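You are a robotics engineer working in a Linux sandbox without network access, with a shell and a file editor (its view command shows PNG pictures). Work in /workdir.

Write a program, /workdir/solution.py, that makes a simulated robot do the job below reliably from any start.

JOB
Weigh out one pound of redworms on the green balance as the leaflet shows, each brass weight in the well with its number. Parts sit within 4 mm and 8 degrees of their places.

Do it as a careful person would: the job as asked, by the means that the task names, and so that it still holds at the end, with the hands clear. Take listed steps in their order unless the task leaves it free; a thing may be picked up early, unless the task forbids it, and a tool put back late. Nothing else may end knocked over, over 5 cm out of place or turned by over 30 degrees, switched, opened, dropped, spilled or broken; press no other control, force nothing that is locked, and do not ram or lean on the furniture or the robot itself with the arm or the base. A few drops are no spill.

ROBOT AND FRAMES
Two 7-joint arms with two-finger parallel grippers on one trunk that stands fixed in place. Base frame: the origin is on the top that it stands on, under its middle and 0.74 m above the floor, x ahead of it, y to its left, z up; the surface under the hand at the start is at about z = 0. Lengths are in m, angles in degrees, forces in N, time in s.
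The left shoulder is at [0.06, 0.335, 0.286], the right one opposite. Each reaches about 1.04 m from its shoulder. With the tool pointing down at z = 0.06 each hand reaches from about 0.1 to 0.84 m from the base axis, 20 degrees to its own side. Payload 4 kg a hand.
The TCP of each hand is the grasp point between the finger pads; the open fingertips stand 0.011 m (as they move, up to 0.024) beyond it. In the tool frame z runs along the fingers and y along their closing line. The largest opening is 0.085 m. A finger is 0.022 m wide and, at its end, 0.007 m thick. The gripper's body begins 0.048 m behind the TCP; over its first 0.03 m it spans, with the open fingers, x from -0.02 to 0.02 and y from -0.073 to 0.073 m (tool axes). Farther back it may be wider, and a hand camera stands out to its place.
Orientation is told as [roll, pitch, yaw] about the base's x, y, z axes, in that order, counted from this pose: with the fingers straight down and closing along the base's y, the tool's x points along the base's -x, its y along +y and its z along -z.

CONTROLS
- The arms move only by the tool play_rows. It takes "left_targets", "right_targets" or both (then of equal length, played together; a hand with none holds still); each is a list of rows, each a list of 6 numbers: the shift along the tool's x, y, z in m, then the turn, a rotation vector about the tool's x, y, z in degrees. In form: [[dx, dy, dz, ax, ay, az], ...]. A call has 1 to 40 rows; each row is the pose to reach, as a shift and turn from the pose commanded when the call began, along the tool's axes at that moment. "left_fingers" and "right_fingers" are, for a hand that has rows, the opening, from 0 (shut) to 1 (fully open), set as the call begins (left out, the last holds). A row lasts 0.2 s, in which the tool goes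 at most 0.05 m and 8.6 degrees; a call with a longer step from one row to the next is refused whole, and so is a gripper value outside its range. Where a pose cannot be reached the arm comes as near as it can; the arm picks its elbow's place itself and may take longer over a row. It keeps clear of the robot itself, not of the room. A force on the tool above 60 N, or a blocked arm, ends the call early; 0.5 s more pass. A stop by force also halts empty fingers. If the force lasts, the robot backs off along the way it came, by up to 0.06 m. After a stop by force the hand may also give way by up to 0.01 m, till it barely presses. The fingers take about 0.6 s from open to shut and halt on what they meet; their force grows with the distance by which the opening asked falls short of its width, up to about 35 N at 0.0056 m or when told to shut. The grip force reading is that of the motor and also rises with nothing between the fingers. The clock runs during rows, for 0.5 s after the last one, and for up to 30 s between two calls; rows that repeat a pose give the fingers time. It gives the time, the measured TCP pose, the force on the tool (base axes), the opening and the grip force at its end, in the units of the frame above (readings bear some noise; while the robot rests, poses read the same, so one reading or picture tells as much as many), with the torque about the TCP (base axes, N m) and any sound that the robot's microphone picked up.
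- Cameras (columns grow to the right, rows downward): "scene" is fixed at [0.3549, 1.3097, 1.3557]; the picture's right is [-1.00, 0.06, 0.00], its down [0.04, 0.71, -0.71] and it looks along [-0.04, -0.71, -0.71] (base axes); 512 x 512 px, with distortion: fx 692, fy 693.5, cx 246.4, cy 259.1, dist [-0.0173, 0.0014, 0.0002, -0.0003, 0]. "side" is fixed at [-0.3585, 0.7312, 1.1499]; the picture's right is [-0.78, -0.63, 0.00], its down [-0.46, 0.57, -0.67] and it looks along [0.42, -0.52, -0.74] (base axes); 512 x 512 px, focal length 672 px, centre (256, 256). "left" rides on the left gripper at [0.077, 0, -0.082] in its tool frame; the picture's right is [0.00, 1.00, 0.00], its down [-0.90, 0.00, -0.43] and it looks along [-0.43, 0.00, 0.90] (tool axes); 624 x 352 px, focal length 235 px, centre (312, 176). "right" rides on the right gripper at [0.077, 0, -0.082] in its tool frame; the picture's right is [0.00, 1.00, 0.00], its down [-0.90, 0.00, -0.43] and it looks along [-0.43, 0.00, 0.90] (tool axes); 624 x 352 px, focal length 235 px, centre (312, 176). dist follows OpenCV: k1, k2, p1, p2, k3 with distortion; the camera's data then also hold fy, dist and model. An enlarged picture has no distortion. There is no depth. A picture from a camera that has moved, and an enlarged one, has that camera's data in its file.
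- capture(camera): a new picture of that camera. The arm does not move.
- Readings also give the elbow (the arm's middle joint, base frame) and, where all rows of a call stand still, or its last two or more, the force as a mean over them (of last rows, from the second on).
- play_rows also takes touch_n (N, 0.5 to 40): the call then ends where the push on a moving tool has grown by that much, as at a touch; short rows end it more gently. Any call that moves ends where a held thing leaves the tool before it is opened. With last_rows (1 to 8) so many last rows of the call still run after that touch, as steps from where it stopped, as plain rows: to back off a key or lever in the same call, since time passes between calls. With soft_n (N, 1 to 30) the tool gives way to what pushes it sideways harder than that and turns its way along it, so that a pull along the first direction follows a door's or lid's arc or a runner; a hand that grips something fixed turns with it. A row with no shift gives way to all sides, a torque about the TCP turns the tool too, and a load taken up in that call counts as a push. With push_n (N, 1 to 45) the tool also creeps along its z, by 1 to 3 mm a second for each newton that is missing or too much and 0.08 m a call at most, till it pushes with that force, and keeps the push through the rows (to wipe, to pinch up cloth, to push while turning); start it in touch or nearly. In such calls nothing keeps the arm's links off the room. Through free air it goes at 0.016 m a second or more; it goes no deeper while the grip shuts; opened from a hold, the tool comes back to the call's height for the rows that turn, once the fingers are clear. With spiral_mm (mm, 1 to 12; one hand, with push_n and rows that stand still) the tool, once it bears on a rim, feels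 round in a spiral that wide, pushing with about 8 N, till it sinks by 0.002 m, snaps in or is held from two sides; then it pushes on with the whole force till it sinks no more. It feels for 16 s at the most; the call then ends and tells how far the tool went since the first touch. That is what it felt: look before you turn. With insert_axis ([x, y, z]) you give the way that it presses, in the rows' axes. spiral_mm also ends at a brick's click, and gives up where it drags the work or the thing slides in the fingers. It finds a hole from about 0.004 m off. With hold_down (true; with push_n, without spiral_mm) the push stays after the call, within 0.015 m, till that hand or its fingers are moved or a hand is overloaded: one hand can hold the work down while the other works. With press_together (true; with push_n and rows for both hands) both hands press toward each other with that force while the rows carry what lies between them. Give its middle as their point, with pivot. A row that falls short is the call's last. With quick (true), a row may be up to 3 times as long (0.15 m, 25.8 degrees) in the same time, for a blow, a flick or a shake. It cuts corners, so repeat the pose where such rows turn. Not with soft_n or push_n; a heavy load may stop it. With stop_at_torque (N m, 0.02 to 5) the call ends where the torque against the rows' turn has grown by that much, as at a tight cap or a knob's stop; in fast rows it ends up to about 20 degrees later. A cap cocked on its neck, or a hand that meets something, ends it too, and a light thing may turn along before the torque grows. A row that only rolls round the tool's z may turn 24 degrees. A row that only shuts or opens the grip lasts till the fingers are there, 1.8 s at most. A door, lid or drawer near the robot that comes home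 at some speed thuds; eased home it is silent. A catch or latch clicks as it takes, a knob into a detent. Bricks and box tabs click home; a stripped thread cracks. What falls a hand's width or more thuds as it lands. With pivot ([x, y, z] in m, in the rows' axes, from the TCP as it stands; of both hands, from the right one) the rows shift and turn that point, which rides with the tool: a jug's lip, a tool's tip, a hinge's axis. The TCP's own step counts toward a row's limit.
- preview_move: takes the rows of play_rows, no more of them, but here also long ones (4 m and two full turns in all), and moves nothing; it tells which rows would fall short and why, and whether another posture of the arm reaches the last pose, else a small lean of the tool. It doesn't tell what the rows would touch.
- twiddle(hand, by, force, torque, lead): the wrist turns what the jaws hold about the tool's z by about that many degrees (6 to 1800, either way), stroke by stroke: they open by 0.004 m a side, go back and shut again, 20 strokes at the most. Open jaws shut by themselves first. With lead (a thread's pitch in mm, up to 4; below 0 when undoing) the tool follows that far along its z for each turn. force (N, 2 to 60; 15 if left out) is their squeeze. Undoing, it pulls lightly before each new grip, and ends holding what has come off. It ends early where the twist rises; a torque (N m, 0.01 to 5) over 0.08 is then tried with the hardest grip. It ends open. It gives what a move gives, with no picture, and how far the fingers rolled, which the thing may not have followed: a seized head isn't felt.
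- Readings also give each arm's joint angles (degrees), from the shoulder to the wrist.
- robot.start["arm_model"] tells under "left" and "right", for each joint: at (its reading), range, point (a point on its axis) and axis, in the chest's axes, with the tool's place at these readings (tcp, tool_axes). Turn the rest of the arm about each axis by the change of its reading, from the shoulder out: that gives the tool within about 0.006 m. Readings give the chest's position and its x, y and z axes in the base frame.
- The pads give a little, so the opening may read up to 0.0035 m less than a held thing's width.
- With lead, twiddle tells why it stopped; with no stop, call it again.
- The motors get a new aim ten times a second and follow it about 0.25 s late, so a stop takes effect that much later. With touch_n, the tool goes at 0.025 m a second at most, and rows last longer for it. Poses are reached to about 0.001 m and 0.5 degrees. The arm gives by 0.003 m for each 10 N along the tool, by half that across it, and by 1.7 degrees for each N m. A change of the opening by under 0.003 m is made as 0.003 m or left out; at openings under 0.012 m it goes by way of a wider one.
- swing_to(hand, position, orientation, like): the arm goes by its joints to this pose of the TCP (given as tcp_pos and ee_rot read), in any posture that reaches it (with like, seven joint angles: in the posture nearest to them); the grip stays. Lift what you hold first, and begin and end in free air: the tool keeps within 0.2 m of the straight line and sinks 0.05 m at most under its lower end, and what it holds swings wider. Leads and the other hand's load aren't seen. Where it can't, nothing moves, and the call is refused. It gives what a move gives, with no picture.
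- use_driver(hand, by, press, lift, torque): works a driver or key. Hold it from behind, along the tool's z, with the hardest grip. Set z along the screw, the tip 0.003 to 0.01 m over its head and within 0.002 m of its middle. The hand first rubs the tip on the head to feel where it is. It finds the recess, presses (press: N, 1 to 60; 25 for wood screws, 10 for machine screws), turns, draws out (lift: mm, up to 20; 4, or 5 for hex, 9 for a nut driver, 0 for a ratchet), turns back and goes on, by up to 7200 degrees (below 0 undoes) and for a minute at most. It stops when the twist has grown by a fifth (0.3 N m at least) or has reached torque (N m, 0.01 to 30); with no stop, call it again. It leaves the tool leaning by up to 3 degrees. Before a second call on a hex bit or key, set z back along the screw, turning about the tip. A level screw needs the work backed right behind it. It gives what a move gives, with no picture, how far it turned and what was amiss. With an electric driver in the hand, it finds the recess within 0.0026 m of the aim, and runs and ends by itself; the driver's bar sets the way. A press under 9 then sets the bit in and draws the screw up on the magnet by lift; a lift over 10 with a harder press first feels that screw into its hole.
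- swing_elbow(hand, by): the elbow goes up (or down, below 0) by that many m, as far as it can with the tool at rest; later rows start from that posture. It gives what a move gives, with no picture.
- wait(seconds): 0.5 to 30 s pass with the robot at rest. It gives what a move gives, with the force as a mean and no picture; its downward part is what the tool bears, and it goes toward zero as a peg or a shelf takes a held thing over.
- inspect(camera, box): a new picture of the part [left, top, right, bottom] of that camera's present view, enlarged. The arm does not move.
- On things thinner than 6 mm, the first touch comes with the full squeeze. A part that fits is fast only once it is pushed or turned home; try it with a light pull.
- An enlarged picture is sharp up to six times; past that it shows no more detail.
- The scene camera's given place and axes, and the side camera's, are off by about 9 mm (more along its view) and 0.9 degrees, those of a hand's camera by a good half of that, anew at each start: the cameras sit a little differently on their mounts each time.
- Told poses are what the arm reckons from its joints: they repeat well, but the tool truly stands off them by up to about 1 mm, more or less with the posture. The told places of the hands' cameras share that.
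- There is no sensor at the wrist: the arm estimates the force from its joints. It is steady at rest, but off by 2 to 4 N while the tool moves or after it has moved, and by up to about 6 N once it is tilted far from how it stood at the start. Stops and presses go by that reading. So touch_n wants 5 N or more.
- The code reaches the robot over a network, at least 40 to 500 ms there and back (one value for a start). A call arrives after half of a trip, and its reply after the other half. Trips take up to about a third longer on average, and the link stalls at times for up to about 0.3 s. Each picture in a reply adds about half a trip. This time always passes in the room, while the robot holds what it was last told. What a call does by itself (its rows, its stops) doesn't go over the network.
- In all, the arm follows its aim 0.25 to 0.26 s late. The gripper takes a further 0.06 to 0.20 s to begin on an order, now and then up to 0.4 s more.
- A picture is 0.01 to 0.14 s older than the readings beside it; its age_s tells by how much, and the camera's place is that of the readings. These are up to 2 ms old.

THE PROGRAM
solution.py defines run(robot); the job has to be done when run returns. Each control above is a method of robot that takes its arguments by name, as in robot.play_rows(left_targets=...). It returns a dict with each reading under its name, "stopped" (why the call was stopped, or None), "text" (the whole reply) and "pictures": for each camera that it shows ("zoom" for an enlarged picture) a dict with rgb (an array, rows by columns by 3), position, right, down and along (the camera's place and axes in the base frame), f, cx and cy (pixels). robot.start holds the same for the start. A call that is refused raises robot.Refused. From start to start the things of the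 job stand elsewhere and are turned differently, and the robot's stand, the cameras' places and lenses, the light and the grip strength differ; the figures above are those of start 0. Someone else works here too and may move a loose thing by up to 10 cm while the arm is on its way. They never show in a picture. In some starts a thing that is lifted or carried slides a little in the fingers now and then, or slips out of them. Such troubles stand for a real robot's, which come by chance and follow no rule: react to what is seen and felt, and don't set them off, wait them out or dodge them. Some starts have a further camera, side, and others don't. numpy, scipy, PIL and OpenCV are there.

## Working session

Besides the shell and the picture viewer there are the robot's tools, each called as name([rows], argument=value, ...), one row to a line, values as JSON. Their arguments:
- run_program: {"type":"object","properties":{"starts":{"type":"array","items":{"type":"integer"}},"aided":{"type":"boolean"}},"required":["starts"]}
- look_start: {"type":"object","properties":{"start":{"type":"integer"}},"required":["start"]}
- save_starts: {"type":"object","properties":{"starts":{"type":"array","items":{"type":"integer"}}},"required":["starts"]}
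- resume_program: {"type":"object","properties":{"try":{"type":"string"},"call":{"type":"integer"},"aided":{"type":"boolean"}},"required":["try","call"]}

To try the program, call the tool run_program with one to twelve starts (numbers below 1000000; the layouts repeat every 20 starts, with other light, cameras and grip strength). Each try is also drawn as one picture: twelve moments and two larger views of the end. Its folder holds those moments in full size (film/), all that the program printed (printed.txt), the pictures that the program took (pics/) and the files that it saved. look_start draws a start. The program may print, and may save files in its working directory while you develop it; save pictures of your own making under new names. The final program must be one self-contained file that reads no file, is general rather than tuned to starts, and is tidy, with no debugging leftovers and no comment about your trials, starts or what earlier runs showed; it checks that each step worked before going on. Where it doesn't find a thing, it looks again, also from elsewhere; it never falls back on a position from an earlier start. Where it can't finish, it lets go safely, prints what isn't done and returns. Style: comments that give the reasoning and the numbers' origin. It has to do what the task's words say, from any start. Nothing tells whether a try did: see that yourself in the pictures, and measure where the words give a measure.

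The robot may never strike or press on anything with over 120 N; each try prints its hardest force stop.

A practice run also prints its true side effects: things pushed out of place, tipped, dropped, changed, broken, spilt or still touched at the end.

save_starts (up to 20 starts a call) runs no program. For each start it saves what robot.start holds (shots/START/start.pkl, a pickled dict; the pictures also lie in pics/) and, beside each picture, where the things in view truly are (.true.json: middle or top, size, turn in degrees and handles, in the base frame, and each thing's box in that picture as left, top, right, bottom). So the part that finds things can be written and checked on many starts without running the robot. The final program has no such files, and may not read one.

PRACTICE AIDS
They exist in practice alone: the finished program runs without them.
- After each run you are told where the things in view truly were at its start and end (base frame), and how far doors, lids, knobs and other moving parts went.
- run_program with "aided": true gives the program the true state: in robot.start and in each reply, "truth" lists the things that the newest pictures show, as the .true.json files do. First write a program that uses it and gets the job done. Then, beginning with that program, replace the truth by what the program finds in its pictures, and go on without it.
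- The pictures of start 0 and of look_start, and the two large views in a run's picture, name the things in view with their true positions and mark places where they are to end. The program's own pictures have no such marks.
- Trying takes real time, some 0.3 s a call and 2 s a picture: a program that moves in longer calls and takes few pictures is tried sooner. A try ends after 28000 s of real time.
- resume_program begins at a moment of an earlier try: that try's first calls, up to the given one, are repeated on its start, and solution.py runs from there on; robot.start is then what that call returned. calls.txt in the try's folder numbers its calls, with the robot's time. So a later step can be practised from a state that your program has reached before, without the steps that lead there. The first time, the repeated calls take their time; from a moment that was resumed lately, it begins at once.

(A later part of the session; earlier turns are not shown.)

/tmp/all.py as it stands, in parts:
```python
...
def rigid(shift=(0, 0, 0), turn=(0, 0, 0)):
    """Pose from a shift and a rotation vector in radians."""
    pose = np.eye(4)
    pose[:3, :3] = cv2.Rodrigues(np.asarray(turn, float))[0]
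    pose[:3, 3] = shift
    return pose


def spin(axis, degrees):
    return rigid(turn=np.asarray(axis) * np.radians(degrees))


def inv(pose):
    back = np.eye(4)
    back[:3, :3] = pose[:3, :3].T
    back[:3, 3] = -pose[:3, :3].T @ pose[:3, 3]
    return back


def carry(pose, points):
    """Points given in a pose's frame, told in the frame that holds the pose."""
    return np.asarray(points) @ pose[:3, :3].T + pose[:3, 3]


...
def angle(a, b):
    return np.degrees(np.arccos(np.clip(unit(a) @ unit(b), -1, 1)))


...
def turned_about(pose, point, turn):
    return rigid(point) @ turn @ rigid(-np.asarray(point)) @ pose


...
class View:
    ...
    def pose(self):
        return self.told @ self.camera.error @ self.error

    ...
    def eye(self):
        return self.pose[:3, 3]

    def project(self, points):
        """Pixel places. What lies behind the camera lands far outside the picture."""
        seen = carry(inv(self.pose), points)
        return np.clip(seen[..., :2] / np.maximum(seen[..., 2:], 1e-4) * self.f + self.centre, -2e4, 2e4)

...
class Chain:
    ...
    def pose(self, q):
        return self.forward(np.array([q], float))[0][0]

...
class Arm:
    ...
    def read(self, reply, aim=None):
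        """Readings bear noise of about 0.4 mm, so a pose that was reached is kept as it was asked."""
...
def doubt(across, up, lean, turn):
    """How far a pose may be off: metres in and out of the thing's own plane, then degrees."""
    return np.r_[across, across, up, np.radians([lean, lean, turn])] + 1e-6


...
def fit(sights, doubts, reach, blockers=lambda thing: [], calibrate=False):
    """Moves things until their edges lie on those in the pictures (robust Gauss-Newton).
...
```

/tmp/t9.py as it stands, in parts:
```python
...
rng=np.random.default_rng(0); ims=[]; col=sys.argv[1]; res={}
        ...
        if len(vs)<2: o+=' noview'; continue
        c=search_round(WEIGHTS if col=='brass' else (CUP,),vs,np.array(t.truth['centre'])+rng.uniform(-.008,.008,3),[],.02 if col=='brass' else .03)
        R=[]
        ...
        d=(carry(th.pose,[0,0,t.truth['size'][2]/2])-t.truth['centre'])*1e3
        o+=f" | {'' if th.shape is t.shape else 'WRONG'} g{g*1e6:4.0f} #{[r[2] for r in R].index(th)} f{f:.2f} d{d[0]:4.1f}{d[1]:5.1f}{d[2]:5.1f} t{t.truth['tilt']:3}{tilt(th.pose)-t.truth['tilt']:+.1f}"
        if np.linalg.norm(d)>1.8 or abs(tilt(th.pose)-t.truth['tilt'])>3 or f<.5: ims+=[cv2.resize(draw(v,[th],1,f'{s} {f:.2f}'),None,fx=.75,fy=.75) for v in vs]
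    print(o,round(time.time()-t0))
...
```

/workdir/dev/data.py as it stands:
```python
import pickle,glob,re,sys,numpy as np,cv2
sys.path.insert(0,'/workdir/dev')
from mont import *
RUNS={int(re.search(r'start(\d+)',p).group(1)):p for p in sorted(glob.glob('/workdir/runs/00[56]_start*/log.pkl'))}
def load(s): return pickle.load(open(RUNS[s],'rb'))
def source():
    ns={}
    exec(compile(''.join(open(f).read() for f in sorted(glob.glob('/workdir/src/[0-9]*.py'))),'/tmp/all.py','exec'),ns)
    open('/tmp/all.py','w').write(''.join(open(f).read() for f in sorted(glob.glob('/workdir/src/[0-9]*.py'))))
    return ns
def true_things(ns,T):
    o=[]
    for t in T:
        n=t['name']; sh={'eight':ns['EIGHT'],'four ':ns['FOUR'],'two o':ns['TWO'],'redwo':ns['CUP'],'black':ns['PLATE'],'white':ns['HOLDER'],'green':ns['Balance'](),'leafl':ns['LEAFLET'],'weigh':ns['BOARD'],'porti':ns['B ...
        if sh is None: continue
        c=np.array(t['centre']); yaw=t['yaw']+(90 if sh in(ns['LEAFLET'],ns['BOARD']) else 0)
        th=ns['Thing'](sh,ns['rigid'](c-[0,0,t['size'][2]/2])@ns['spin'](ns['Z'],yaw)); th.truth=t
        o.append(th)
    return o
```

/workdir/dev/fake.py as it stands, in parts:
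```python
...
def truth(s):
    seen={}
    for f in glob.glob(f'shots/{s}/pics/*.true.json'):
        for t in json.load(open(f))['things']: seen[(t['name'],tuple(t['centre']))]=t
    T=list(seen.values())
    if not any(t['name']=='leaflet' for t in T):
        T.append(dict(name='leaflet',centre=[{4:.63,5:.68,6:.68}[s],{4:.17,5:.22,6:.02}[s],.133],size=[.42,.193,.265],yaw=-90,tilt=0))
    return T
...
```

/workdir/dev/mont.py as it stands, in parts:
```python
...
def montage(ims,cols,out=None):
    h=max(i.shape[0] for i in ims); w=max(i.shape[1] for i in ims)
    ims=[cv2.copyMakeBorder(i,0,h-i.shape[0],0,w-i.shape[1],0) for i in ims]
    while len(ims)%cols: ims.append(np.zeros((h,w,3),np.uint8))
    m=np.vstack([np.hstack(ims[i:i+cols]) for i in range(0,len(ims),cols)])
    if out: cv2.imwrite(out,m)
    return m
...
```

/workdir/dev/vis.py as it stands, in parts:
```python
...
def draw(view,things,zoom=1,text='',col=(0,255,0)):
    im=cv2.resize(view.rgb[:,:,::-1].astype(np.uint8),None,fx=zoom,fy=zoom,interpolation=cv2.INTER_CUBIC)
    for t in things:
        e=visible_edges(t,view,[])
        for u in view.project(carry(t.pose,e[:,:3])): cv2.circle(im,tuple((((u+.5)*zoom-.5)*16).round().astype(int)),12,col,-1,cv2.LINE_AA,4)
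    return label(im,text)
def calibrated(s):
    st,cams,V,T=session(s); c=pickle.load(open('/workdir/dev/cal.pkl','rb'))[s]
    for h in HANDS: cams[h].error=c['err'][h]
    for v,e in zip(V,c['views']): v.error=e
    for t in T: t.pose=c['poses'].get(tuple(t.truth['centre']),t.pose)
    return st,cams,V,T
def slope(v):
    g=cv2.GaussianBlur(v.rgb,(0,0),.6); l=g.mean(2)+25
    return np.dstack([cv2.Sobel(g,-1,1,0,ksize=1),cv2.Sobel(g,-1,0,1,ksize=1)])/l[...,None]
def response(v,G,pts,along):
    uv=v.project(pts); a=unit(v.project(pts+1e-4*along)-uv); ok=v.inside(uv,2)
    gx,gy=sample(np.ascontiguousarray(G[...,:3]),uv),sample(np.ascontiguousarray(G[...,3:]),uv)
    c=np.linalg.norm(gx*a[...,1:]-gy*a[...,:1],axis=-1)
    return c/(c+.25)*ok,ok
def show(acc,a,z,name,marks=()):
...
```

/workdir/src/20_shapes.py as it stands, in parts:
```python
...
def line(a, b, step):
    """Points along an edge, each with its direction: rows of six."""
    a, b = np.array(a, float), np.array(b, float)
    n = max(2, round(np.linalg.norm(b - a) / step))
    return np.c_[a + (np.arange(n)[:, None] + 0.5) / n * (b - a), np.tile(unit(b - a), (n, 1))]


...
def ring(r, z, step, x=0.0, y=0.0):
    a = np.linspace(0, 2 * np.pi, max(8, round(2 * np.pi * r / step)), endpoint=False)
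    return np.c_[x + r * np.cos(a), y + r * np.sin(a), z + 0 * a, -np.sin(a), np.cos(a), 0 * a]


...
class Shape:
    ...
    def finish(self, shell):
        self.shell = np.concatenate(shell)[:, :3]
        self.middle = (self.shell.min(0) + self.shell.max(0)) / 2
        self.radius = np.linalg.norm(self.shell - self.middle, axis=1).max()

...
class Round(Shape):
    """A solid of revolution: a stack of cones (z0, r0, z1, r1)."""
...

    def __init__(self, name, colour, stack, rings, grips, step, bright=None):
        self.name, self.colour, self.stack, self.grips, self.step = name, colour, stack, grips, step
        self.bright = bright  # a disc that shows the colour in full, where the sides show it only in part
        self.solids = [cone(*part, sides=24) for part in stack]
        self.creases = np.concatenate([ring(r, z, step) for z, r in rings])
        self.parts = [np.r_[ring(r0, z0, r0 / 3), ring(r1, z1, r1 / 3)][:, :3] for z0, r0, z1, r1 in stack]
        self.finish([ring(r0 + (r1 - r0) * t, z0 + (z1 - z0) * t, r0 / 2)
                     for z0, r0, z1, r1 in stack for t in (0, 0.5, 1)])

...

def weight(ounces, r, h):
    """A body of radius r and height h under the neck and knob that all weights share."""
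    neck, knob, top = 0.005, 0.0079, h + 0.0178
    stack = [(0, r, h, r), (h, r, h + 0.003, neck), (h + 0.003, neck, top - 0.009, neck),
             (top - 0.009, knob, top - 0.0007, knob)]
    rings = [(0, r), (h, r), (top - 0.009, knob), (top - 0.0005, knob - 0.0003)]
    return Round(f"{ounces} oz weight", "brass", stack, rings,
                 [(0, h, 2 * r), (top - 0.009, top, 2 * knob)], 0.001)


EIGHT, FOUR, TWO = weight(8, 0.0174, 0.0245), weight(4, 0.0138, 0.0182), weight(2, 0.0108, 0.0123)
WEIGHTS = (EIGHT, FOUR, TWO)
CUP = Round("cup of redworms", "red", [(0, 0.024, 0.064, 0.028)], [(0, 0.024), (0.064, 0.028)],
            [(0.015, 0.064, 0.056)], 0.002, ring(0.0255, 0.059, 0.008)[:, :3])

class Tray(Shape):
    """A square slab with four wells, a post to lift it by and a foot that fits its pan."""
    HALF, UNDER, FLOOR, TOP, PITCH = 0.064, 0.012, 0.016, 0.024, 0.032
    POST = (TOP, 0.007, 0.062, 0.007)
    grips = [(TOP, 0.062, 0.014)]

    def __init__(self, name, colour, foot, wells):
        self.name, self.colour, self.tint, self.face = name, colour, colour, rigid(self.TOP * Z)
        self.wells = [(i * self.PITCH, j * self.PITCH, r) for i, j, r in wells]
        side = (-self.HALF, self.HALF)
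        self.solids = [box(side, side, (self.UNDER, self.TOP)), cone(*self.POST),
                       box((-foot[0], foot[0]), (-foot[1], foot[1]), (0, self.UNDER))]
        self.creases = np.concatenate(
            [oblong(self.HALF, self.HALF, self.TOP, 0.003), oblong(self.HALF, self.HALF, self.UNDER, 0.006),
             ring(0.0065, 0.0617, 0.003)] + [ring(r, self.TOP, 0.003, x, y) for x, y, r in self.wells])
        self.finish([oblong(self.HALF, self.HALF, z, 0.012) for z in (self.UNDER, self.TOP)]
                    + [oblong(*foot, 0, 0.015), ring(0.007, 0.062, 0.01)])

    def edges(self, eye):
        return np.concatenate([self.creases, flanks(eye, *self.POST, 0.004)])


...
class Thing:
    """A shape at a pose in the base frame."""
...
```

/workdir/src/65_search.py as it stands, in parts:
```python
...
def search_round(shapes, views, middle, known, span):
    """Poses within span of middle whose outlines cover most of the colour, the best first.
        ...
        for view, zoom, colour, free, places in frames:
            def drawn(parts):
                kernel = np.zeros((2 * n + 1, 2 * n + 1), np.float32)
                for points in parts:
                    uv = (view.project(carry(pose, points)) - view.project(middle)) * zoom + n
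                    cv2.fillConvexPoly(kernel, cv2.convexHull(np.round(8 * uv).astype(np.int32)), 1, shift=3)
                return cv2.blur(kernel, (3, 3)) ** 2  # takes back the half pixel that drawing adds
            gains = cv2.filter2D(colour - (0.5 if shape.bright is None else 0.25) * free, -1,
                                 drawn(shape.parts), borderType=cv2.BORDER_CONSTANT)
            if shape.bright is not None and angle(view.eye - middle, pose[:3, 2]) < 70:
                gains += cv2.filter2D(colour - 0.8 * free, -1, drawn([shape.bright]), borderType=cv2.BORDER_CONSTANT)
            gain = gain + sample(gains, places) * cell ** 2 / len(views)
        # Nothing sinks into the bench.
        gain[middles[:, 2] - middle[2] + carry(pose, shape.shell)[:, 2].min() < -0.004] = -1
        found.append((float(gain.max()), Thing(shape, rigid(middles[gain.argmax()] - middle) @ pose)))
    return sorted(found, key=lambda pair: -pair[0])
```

View /workdir/v/a.png

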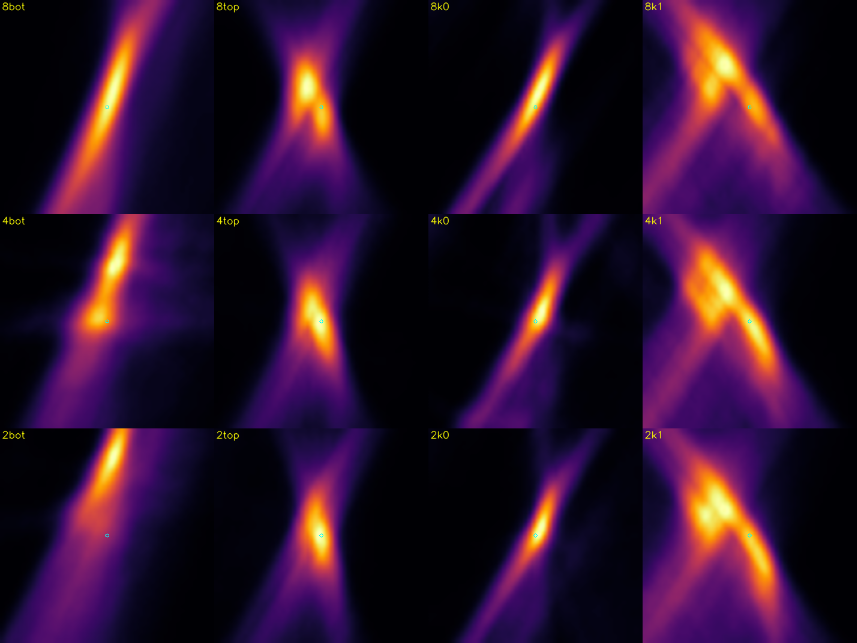

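View /workdir/v/b.png

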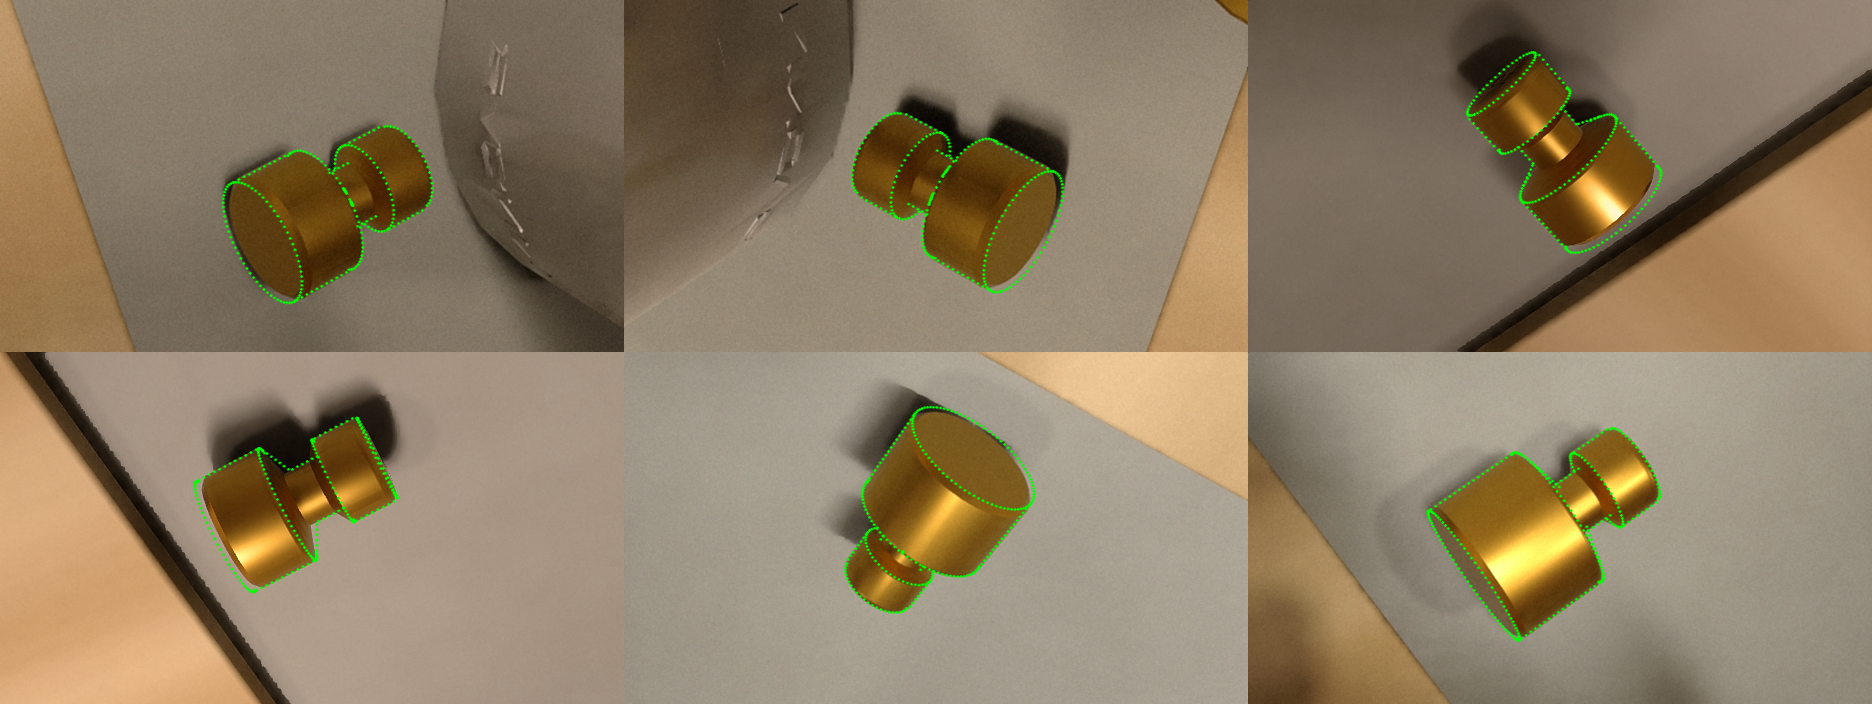

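```bash
cd /workdir && python3 - <<'E'
p='/workdir/src/20_shapes.py'; s=open(p).read()
a=s.index("def weight("); b=s.index("WEIGHTS = (")
s=s[:a]+'''def weight(ounces, r, h):
    """A body of radius r and height h under the neck and knob that all weights share."""
    neck, knob, bevel, top = 0.0047, 0.00793, 0.001, h + 0.018
    stack = [(0, r - bevel, bevel, r), (bevel, r, h, r), (h, r, h + 0.003, neck), (h + 0.003, neck, h + 0.009, neck),
             (h + 0.009, knob, top - bevel, knob), (top - bevel, knob, top, knob - bevel)]
    rings = [(0, r - bevel), (bevel, r), (h, r), (h + 0.009, knob), (top - bevel, knob), (top, knob - bevel)]
    return Round(f"{ounces} oz weight", "brass", stack, rings,
                 [(bevel, h, 2 * r), (h + 0.009, top - bevel, 2 * knob)], 0.001)


EIGHT, FOUR, TWO = weight(8, 0.01746, 0.0248), weight(4, 0.01389, 0.0177), weight(2, 0.01087, 0.0114)
'''+s[b:]
s=s.replace('''        self.finish([ring(r0 + (r1 - r0) * t, z0 + (z1 - z0) * t, r0 / 2)
                     for z0, r0, z1, r1 in stack for t in (0, 0.5, 1)])''','''        self.finish([ring(r0 + (r1 - r0) * t, z0 + (z1 - z0) * t, r0 / 2)
                     for z0, r0, z1, r1 in stack for t in np.linspace(0, 1, 2 + int((z1 - z0) / 0.012))])''')
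s=s.replace("n = max(2, round(np.linalg.norm(b - a) / step))","n = max(1, round(np.linalg.norm(b - a) / step))")
open(p,'w').write(s)
E
(python3 /tmp/t9.py brass > /tmp/o1 & python3 /tmp/t9.py red > /tmp/o2; wait); cut -c1-200 /tmp/o1 | head -6; cat /tmp/o2; python3 /tmp/t9.py red >/dev/null
```

```text
 0 |  g 500 #1 f0.70 d-0.5  1.0 -0.4 t 27+0.2 |  g 316 #0 f0.81 d-0.1  0.4  0.4 t  0+0.2 |  g 206 #0 f0.82 d 0.0  0.4  0.5 t  0+0.1 |  g 216 #0 f0.82 d-0.4  0.2  0.3 t  0+0.2 17
14 |  g 436 #0 f0.83 d-0.5  0.3 -0.3 t  0+0.6 |  g 327 #0 f0.83 d 0.0 -0.1  0.5 t  0+0.3 |  g 213 #1 f0.86 d-0.2  0.6  0.4 t100+0.0 |  g 200 #0 f0.83 d 0.0  0.1  0.7 t  0+0.2 19
10 |  g 407 #0 f0.85 d-0.3 -0.5 -0.0 t  0+0.6 |  g 289 #0 f0.85 d-0.3  0.4  0.6 t  0+0.3 |  g 201 #0 f0.83 d 0.2 -0.3  0.4 t  0+0.3 |  g 162 #2 f0.77 d-0.1  0.5  0.4 t100+0.2 18
11 |  g 495 #0 f0.84 d-0.5  0.7  0.7 t  0+0.4 |  g 327 #0 f0.84 d-0.7  1.4  1.3 t  0+0.5 |  g 207 #0 f0.84 d-0.7  1.0  1.2 t  0+0.0 |  g 203 #0 f0.82 d-1.2  1.8  1.0 t  0+0.1 15
12 |  g 477 #0 f0.82 d-0.6 -1.3 -0.3 t  0+0.5 |  g 344 #0 f0.84 d-0.8 -1.3 -0.2 t 90+0.7 |  g 215 #0 f0.82 d-0.2 -1.2  0.1 t  0+0.2 |  g 216 #0 f0.82 d-0.4 -1.7  0.4 t  0+0.2 15
16 |  g 509 #0 f0.83 d-0.7 -0.6  0.2 t  0+0.4 |  g 290 #2 f0.77 d-0.0  0.0  0.6 t  0+0.2 | WRONG g 332 #0 f0.35 d-24.2 -0.6  1.1 t100-10.4 |  g 202 #0 f0.81 d 0.1 -0.9  0.2 t  0+0.0 15
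 0 |  g1670 #0 f0.87 d-1.3  0.3  3.3 t  0+0.1 |  g1174 #2 f0.59 d-0.8 -1.6  1.7 t 14+2.1 |  g1334 #0 f0.88 d-1.4 -0.4  3.5 t  0+0.2 |  g1494 #0 f0.63 d-3.0  0.4  0.9 t  0+0.3 8
14 |  g1313 #0 f0.87 d 1.0  0.1  3.0 t  0+0.3 |  g1498 #0 f0.88 d 0.7  0.3  2.9 t  0+0.2 |  g1581 #0 f0.92 d 1.1  0.3  3.1 t  0+0.1 |  g1700 #0 f0.88 d 1.0  0.1  3.0 t  0+0.3 8
10 |  g1215 #0 f0.75 d 0.6  1.3  2.2 t  0+1.4 |  g1658 #0 f0.53 d-0.2  0.6  1.4 t 18-0.3 |  g2106 #0 f0.54 d 0.8  0.5  1.5 t 87+4.3 |  g1563 #0 f0.89 d 1.0  0.5  3.1 t  0+0.2 9
11 |  g1936 #0 f0.61 d 1.2  0.3  0.3 t 87+2.9 |  g1285 #0 f0.90 d 0.6 -1.4  3.0 t  0+0.0 |  g1444 #0 f0.94 d 0.8 -1.2  2.4 t  0+0.2 |  g1650 #0 f0.94 d 0.4  0.1  2.5 t  0+0.3 9
12 |  g1740 #0 f0.60 d-0.9  0.0  3.1 t 16+1.0 |  g1517 #0 f0.56 d 0.2 -0.8  3.0 t 14+4.2 |  g1372 #0 f0.89 d 0.1 -0.6  3.5 t  0+0.3 |  g1637 #0 f0.89 d 0.8  0.2  3.3 t  0+0.3 9
16 |  g1590 #0 f0.92 d-0.1  0.5  3.3 t  0+0.1 |  g1569 #0 f0.93 d-0.2  1.0  3.5 t  0+0.1 |  g1923 #2 f0.53 d-0.0 -0.7  2.0 t 87+4.6 |  g1422 #0 f0.91 d-0.4  0.6  3.3 t  0+0.1 8
17 |  g1566 #0 f0.85 d 0.1 -0.4  2.9 t  0+0.4 |  g1416 #0 f0.83 d-0.1  0.5  3.4 t  0+0.1 |  g1062 #0 f0.87 d-0.1  0.4  3.4 t  0+0.1 |  g1675 #0 f0.84 d 0.1  0.3  3.1 t  0+0.3 8
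18 |  g1525 #0 f0.92 d-0.5  0.4  3.3 t  0+0.1 |  g1179 #1 f0.63 d-0.7  0.4  1.3 t 16+2.2 |  g1560 #0 f0.89 d-0.1  0.3  3.1 t  0+0.1 |  g1379 #0 f0.53 d-2.0 -1.9 -0.1 t  0+0.5 9
 3 |  g1670 #0 f0.79 d-0.1  0.2  2.1 t  0+0.3 |  g1280 #0 f0.60 d-1.2  0.2  1.0 t 13+3.1 |  g1789 #0 f0.86 d-0.2 -0.8  3.0 t  0+0.4 |  g1203 #0 f0.86 d-0.7 -0.1  2.8 t  0+0.3 7
 4 |  g1523 #0 f0.94 d-0.9  0.8  3.2 t  0+0.1 |  g1895 #1 f0.56 d-1.9  0.2  2.0 t 87+4.2 |  g1106 #0 f0.92 d-1.7  1.2  3.1 t  0+0.1 |  g1320 #1 f0.58 d-3.3 -0.1  0.4 t 12-7.9 7
 6 |  g1386 #0 f0.91 d-0.3  0.3  3.4 t  0+0.2 |  g1679 #0 f0.89 d 0.1  0.1  3.2 t  0+0.3 |  g1380 #0 f0.90 d-0.4 -0.1  2.9 t  0+0.3 |  g2168 #2 f0.44 d 0.6 -2.2 -0.0 t 87+9.1 7
 9 |  g1790 #0 f0.89 d 1.2 -0.6  2.7 t  0+0.3 |  g1479 #2 f0.50 d 0.8 -1.1  2.6 t 16+2.5 |  g1639 #0 f0.87 d 1.4  0.2  2.8 t  0+0.3 |  g1490 #0 f0.71 d-0.2 -0.4  2.2 t  0+0.5 7
90
```

View /workdir/v/a.png

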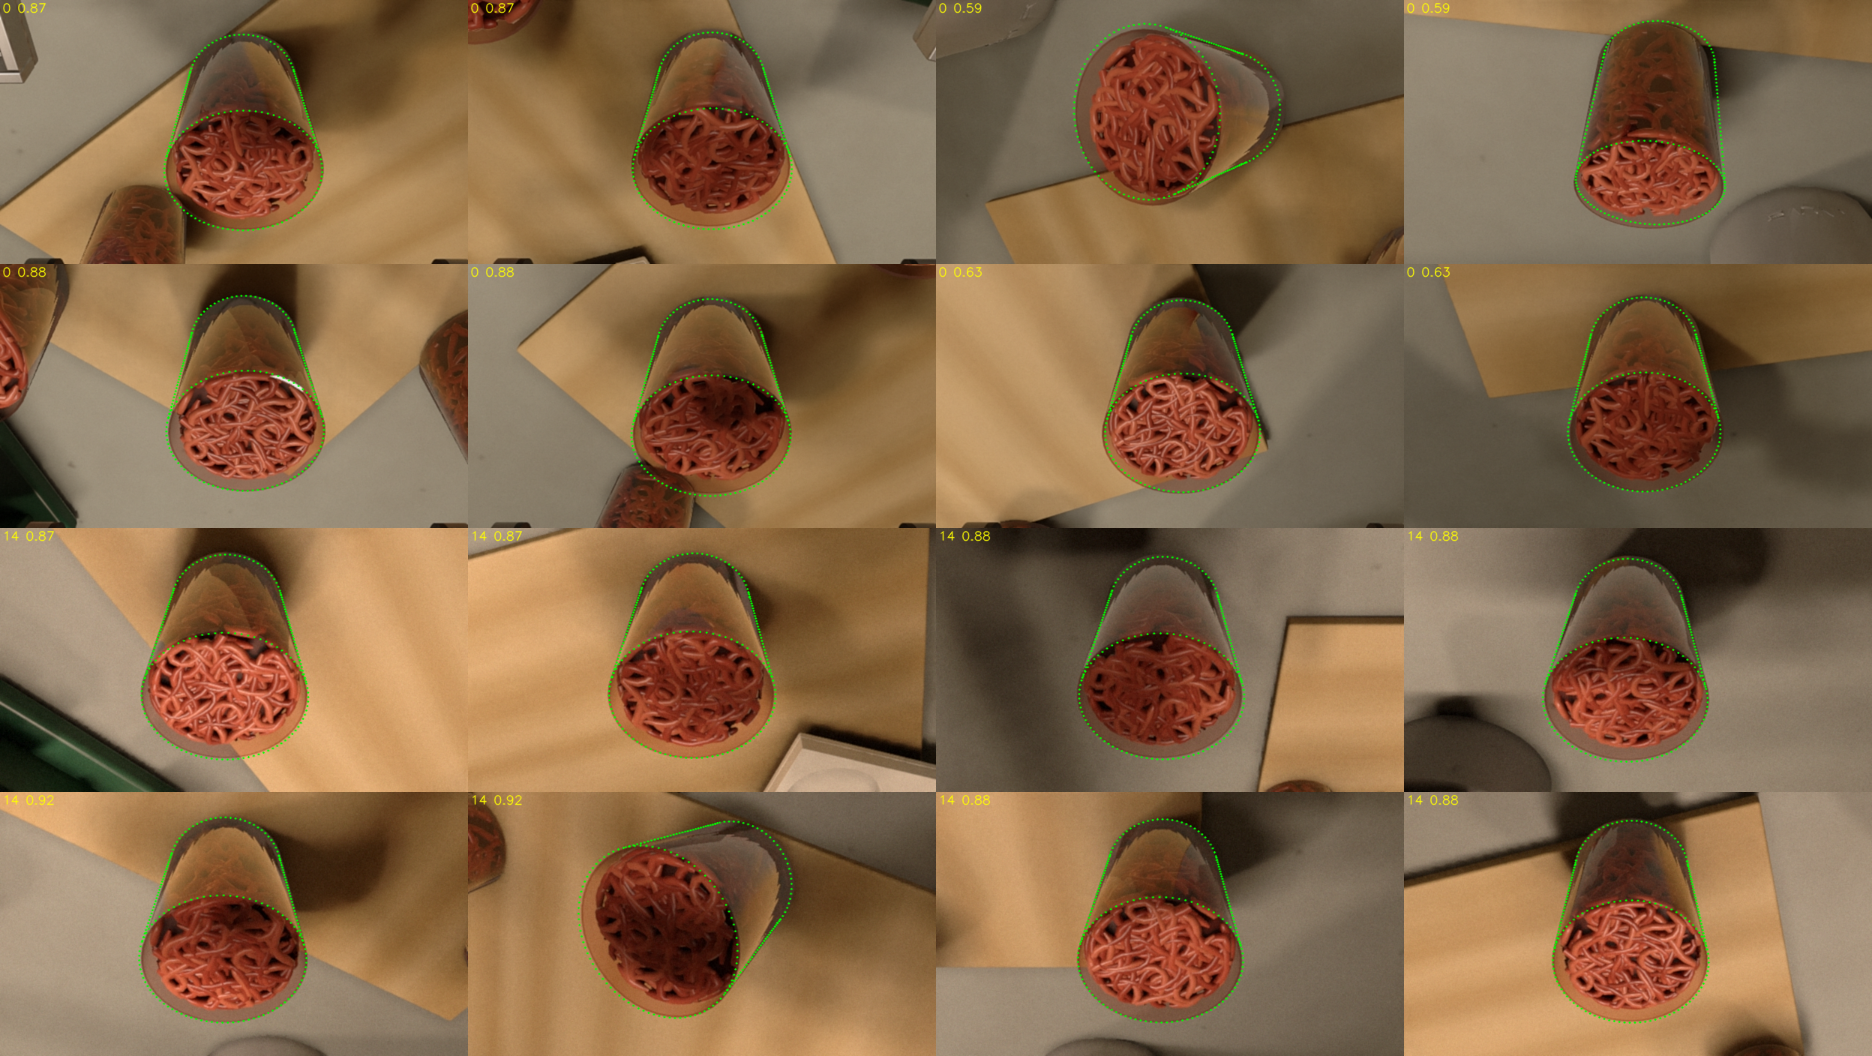

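```bash
cd /workdir && cat > /tmp/t11.py <<'E'
import sys; sys.path.insert(0,'/workdir/dev')
from vis import *
res=pickle.load(open('dev/red.pkl','rb')); crops=[]; A={}; d=.0002
for s in RUNS:
    st,cams,V,T=calibrated(s)
    for t in T:
        if t.shape.colour!='red': continue
        vs=[v for v in V if v.t and v.t['centre']==t.truth['centre']]
        t.pose=res[s,tuple(t.truth['centre'])]
        if t.truth['tilt']>50: crops+=[draw(v,[t],1) for v in vs]
        if t.truth['tilt']: continue
        t.pose=rigid([*t.pose[:2,3],round(t.truth['foot_top_z'][0]/.009)*.009])
        for v in vs:
            G=slope(v)
            for nm,a,z in (('top',np.arange(.022,.032,d),np.arange(.058,.073,d)),('bot',np.arange(.018,.028,d),np.arange(-.004,.011,d))):
                aa,zz=np.meshgrid(a,z); e=A.setdefault(nm,[0,1e-3,a,z]); eye=carry(inv(t.pose),v.eye); a0=np.arctan2(eye[1],eye[0])
                for u in (np.arange(24)*np.pi/12 if nm=='top' else a0+np.linspace(-1.1,1.1,12)):
                    x,ok=response(v,G,carry(t.pose,np.dstack([aa*np.cos(u),aa*np.sin(u),zz])),np.array([-np.sin(u),np.cos(u),0])); e[0]=e[0]+x; e[1]=e[1]+ok
montage(crops[:7]+[np.hstack([cv2.resize(show((e[0]/e[1]).astype('f4'),e[2],e[3],k,[(.028,.064),(.024,0)]),(235,352)) for k,e in A.items()])]+crops[7:8],3,'v/a.png')
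E
python3 /tmp/t11.py
```

```text
top (27.8,67.2|0.52) (22.2,62.8|0.46) (23.8,61.8|0.46)
bot (24.0,1.8|0.52)
```

View /workdir/v/a.png

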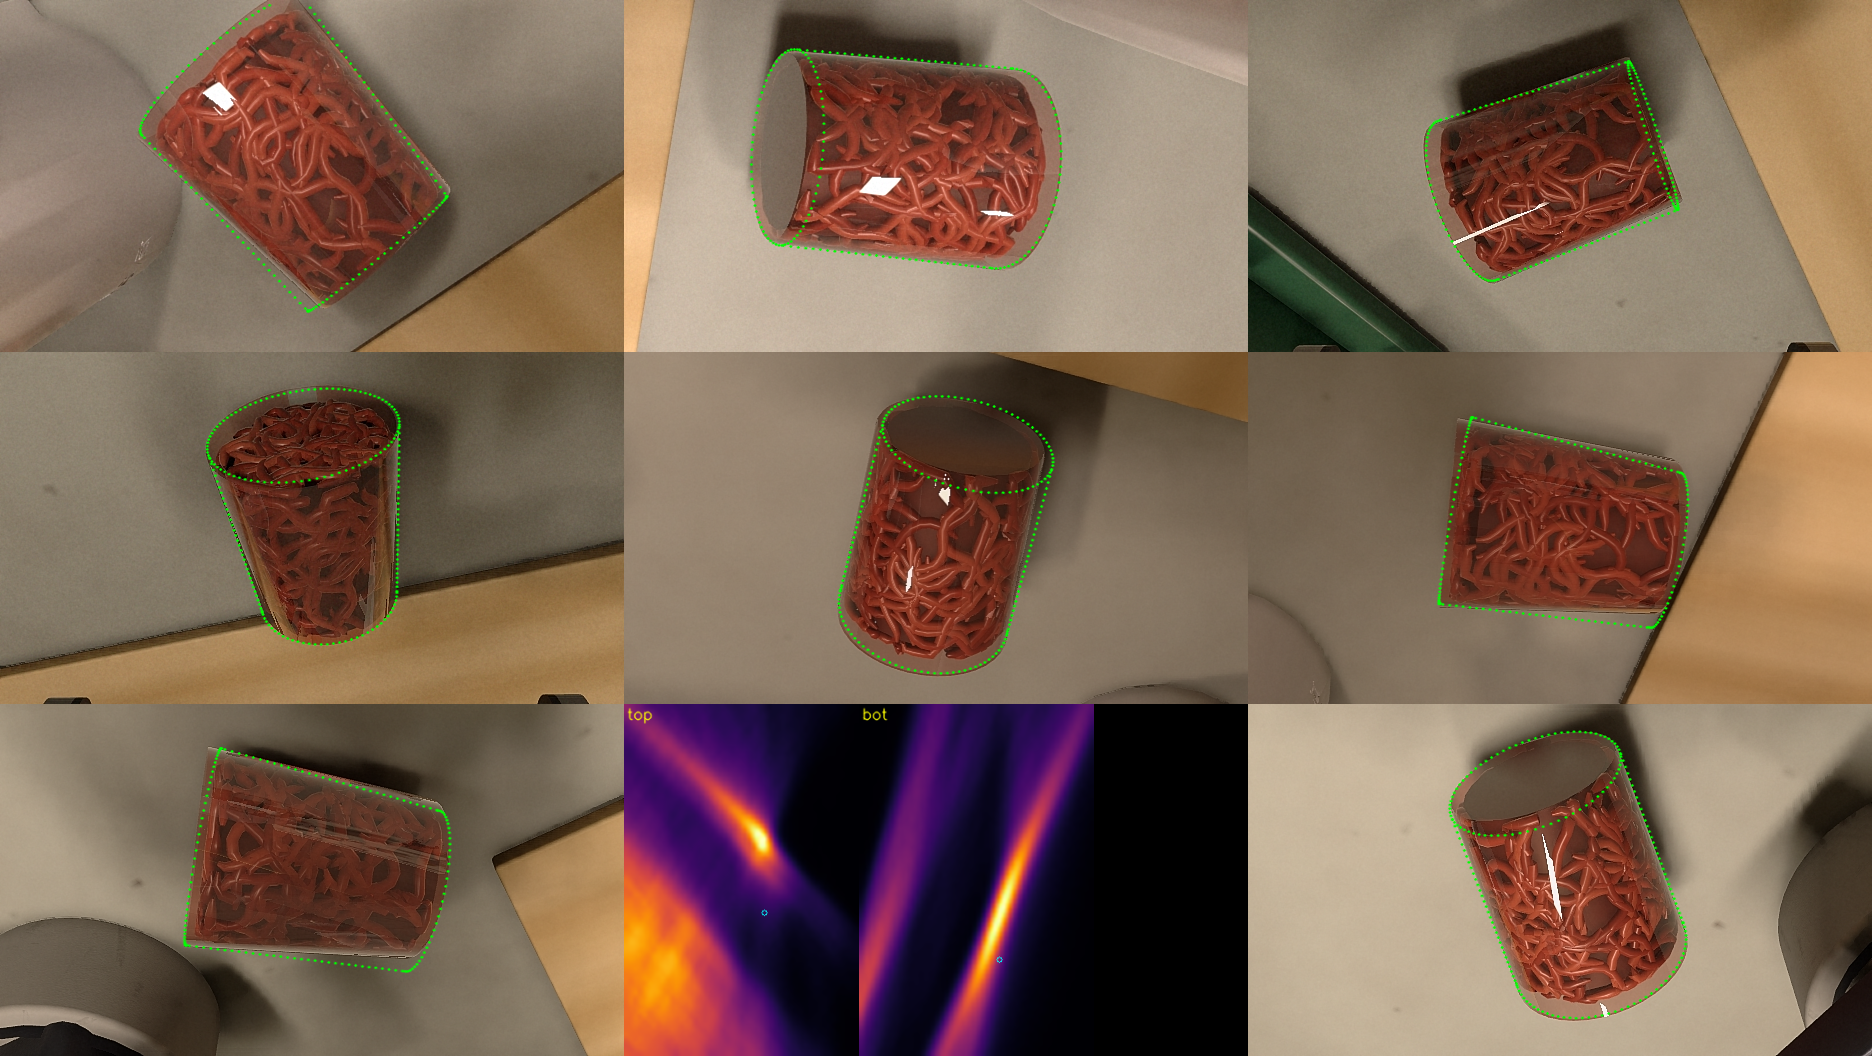

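```bash
cd /workdir && python3 - <<'E'
p='/workdir/src/20_shapes.py'; s=open(p).read()
a=s.index('CUP = Round('); b=s.index("class Tray")
s=s[:a]+'''CUP = Round("cup of redworms", "red", [(0, 0.0236, 0.0672, 0.0278)], [(0, 0.0236), (0.0672, 0.0278)],
            [(0.015, 0.064, 0.055)], 0.002, filling=(0.002, 0.022, 0.061, 0.025))


'''+s[b:]
s=s.replace('''grips, step, bright=None):''','''grips, step, filling=None):''')
s=s.replace('''        self.bright = bright  # a disc that shows the colour in full, where the sides show it only in part
''','''        self.clear = filling is not None  # the colour is that of a filling behind a clear wall
''')
s=s.replace('''        self.parts = [np.r_[ring(r0, z0, r0 / 3), ring(r1, z1, r1 / 3)][:, :3] for z0, r0, z1, r1 in stack]
''','''        self.coloured = [np.array([ring(r0, z0, r0 / 3), ring(r1, z1, r1 / 3)])[..., :3]
                         for z0, r0, z1, r1 in ([filling] if self.clear else stack)]
''')
open(p,'w').write(s)
p='/workdir/src/65_search.py'; s=open(p).read()
a=s.index("            def drawn(parts):"); b=s.index("            gain = gain + sample")
s=s[:a]+'''            def drawn(parts):
                kernel = np.zeros((2 * n + 1, 2 * n + 1), np.float32)
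                for points in parts:
                    uv = (view.project(carry(pose, points.reshape(-1, 3))) - view.project(middle)) * zoom + n
                    cv2.fillConvexPoly(kernel, cv2.convexHull(np.round(8 * uv).astype(np.int32)), 1, shift=3)
                return cv2.blur(kernel, (3, 3)) ** 2  # takes back the half pixel that drawing adds
            reward = drawn(shape.coloured)
            cost = 0.5 * reward
            if shape.clear:
                # A cup's wall mirrors the bench when seen aslant; its top is all red, its foot grey.
                foot, top = (drawn([disc]) for disc in shape.coloured[0])
                slant = angle(view.eye - middle, pose[:3, 2])
                cost = 0.25 * reward + 0.8 * top * (slant < 75) - 0.6 * foot * (slant > 105)
                reward = reward + top * (slant < 75) - 1.5 * foot * (slant > 105)
            gains = sum(cv2.filter2D(image, -1, kernel, borderType=cv2.BORDER_CONSTANT)
                        for image, kernel in ((colour, reward), (free, -cost)))
'''+s[b:]
s+='''
def best_fit(guesses, views, doubts, reach, blockers):
    """Fits each guess and returns the best: (share of its edges found, thing)."""
    shares = [fit([(guess, view) for view in views], {guess: doubts}, reach, lambda _: blockers).mean()
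              for guess in guesses]
    return max(shares), guesses[int(np.argmax(shares))]


def identify_round(shapes, views, middle, known, span):
    """The weight or cup near middle, fitted: (share of its edges found, thing)."""
    ranked = search_round(shapes, views, middle, known, span)
    guesses = [thing for _, thing in ranked[:5]]
    best = guesses[0]
    guesses.append(Thing(best.shape, best.pose @ turned_about(np.eye(4), best.shape.middle, spin(X, 180))))
    blockers = [solid for thing in known for solid in thing.solids]
    _, best = best_fit(guesses, views, doubt(0.005, 0.005, 15, 0), 0.003, blockers)
    return best_fit([best, Thing(best.shape, best.pose)], views, doubt(0.005, 0.005, 15, 0), 0.002, blockers)

'''
open(p,'w').write(s)
p='/tmp/t9.py'; s=open(p).read()
a=s.index("        c=search_round"); b=s.index("res[s,")
s=s[:a]+"        f,th=identify_round(WEIGHTS if col=='brass' else (CUP,),vs,np.array(t.truth['centre'])+rng.uniform(-.008,.008,3),[],.02 if col=='brass' else .03); "+s[b:]
s=s.replace(" g{g*1e6:4.0f} #{[r[2] for r in R].index(th)}","")
s=s.replace("np.linalg.norm(d)>1.8","np.linalg.norm(d)>2.8").replace("f<.5:","f<.65:")
open(p,'w').write(s)
E
python3 /tmp/t9.py red
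```

```text
 0 |  f0.84 d-1.2  0.5  0.5 t  0+0.1 |  f0.27 d 3.2  9.3 29.0 t 14+47.1 |  f0.83 d-1.4 -0.5  0.6 t  0+0.3 |  f0.80 d-1.0  1.2  0.6 t  0+0.1 9
14 |  f0.28 d12.4  5.3 31.6 t  0+61.6 |  f0.87 d 1.0  0.5  0.3 t  0+0.1 |  f0.84 d 0.9  0.5  0.4 t  0+0.2 |  f0.83 d 1.2 -0.2  0.5 t  0+0.1 9
10 |  f0.31 d 5.8  5.1 37.7 t  0+150.6 |  f0.72 d 0.7 -0.1 -1.0 t 18-0.4 |  f0.77 d 1.1  0.3 -2.1 t 87-0.3 |  f0.84 d 1.3  0.4  0.5 t  0+0.1 9
11 |  f0.67 d 0.2 -2.0 -2.4 t 87+2.5 |  f0.82 d 0.4 -0.3 -0.4 t  0+0.0 |  f0.34 d 8.2 -7.8 25.8 t  0+59.5 |  f0.86 d 0.5  0.4 -0.0 t  0+0.1 9
12 |  f0.58 d 2.0 -1.3  0.4 t 16+1.1 |  f0.58 d-0.8 -0.1 -1.2 t 14-4.4 |  f0.83 d 0.3 -0.5  0.8 t  0+0.2 |  f0.50 d-2.6  2.3 -2.0 t  0+0.6 9
16 |  f0.75 d-0.5  0.4 -0.3 t  0+0.5 |  f0.80 d-0.8  1.3  0.2 t  0+0.2 |  f0.68 d-0.2 -1.0 -1.6 t 87+0.3 |  f0.83 d-0.1  0.5  0.7 t  0+0.1 9
17 |  f0.79 d-0.0 -0.8  0.0 t  0+0.3 |  f0.78 d 0.1  0.5  0.6 t  0+0.2 |  f0.23 d11.3  5.1 35.2 t  0+55.3 |  f0.81 d 0.6  0.7  0.8 t  0+0.2 9
18 |  f0.78 d-0.4  0.1  0.2 t  0+0.5 |  f0.28 d 2.2 10.6 27.7 t 16+43.7 |  f0.85 d 0.2  0.6  0.6 t  0+0.1 |  f0.84 d 0.2  0.1  0.4 t  0+0.1 9
 3 |  f0.84 d 0.0 -0.2  0.1 t  0+0.1 |  f0.38 d-7.1  3.0 -0.4 t 13-8.0 |  f0.82 d-0.1 -0.5  0.0 t  0+0.1 |  f0.25 d-5.9  3.5 38.2 t  0+151.1 9
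 4 |  f0.88 d-0.6  0.7  0.6 t  0+0.1 |  f0.79 d-2.0 -0.1 -2.4 t 87-0.2 |  f0.33 d-10.3  0.0 36.1 t  0+153.7 |  f0.58 d-0.3 -1.4 -1.3 t 12+3.9 9
 6 |  f0.85 d-0.2  0.6  0.7 t  0+0.2 |  f0.70 d-0.3 -0.7 -1.2 t  0+0.7 |  f0.84 d-0.1 -0.1  0.3 t  0+0.3 |  f0.54 d-1.4  0.2 -0.7 t 87+9.2 9
 9 |  f0.80 d 1.5 -0.6 -0.1 t  0+0.2 |  f0.57 d-0.2  0.5 -2.3 t 16+3.0 |  f0.82 d 1.8  0.4  0.3 t  0+0.2 |  f0.40 d-5.5 -8.4  5.1 t  0+17.1 9
36
```

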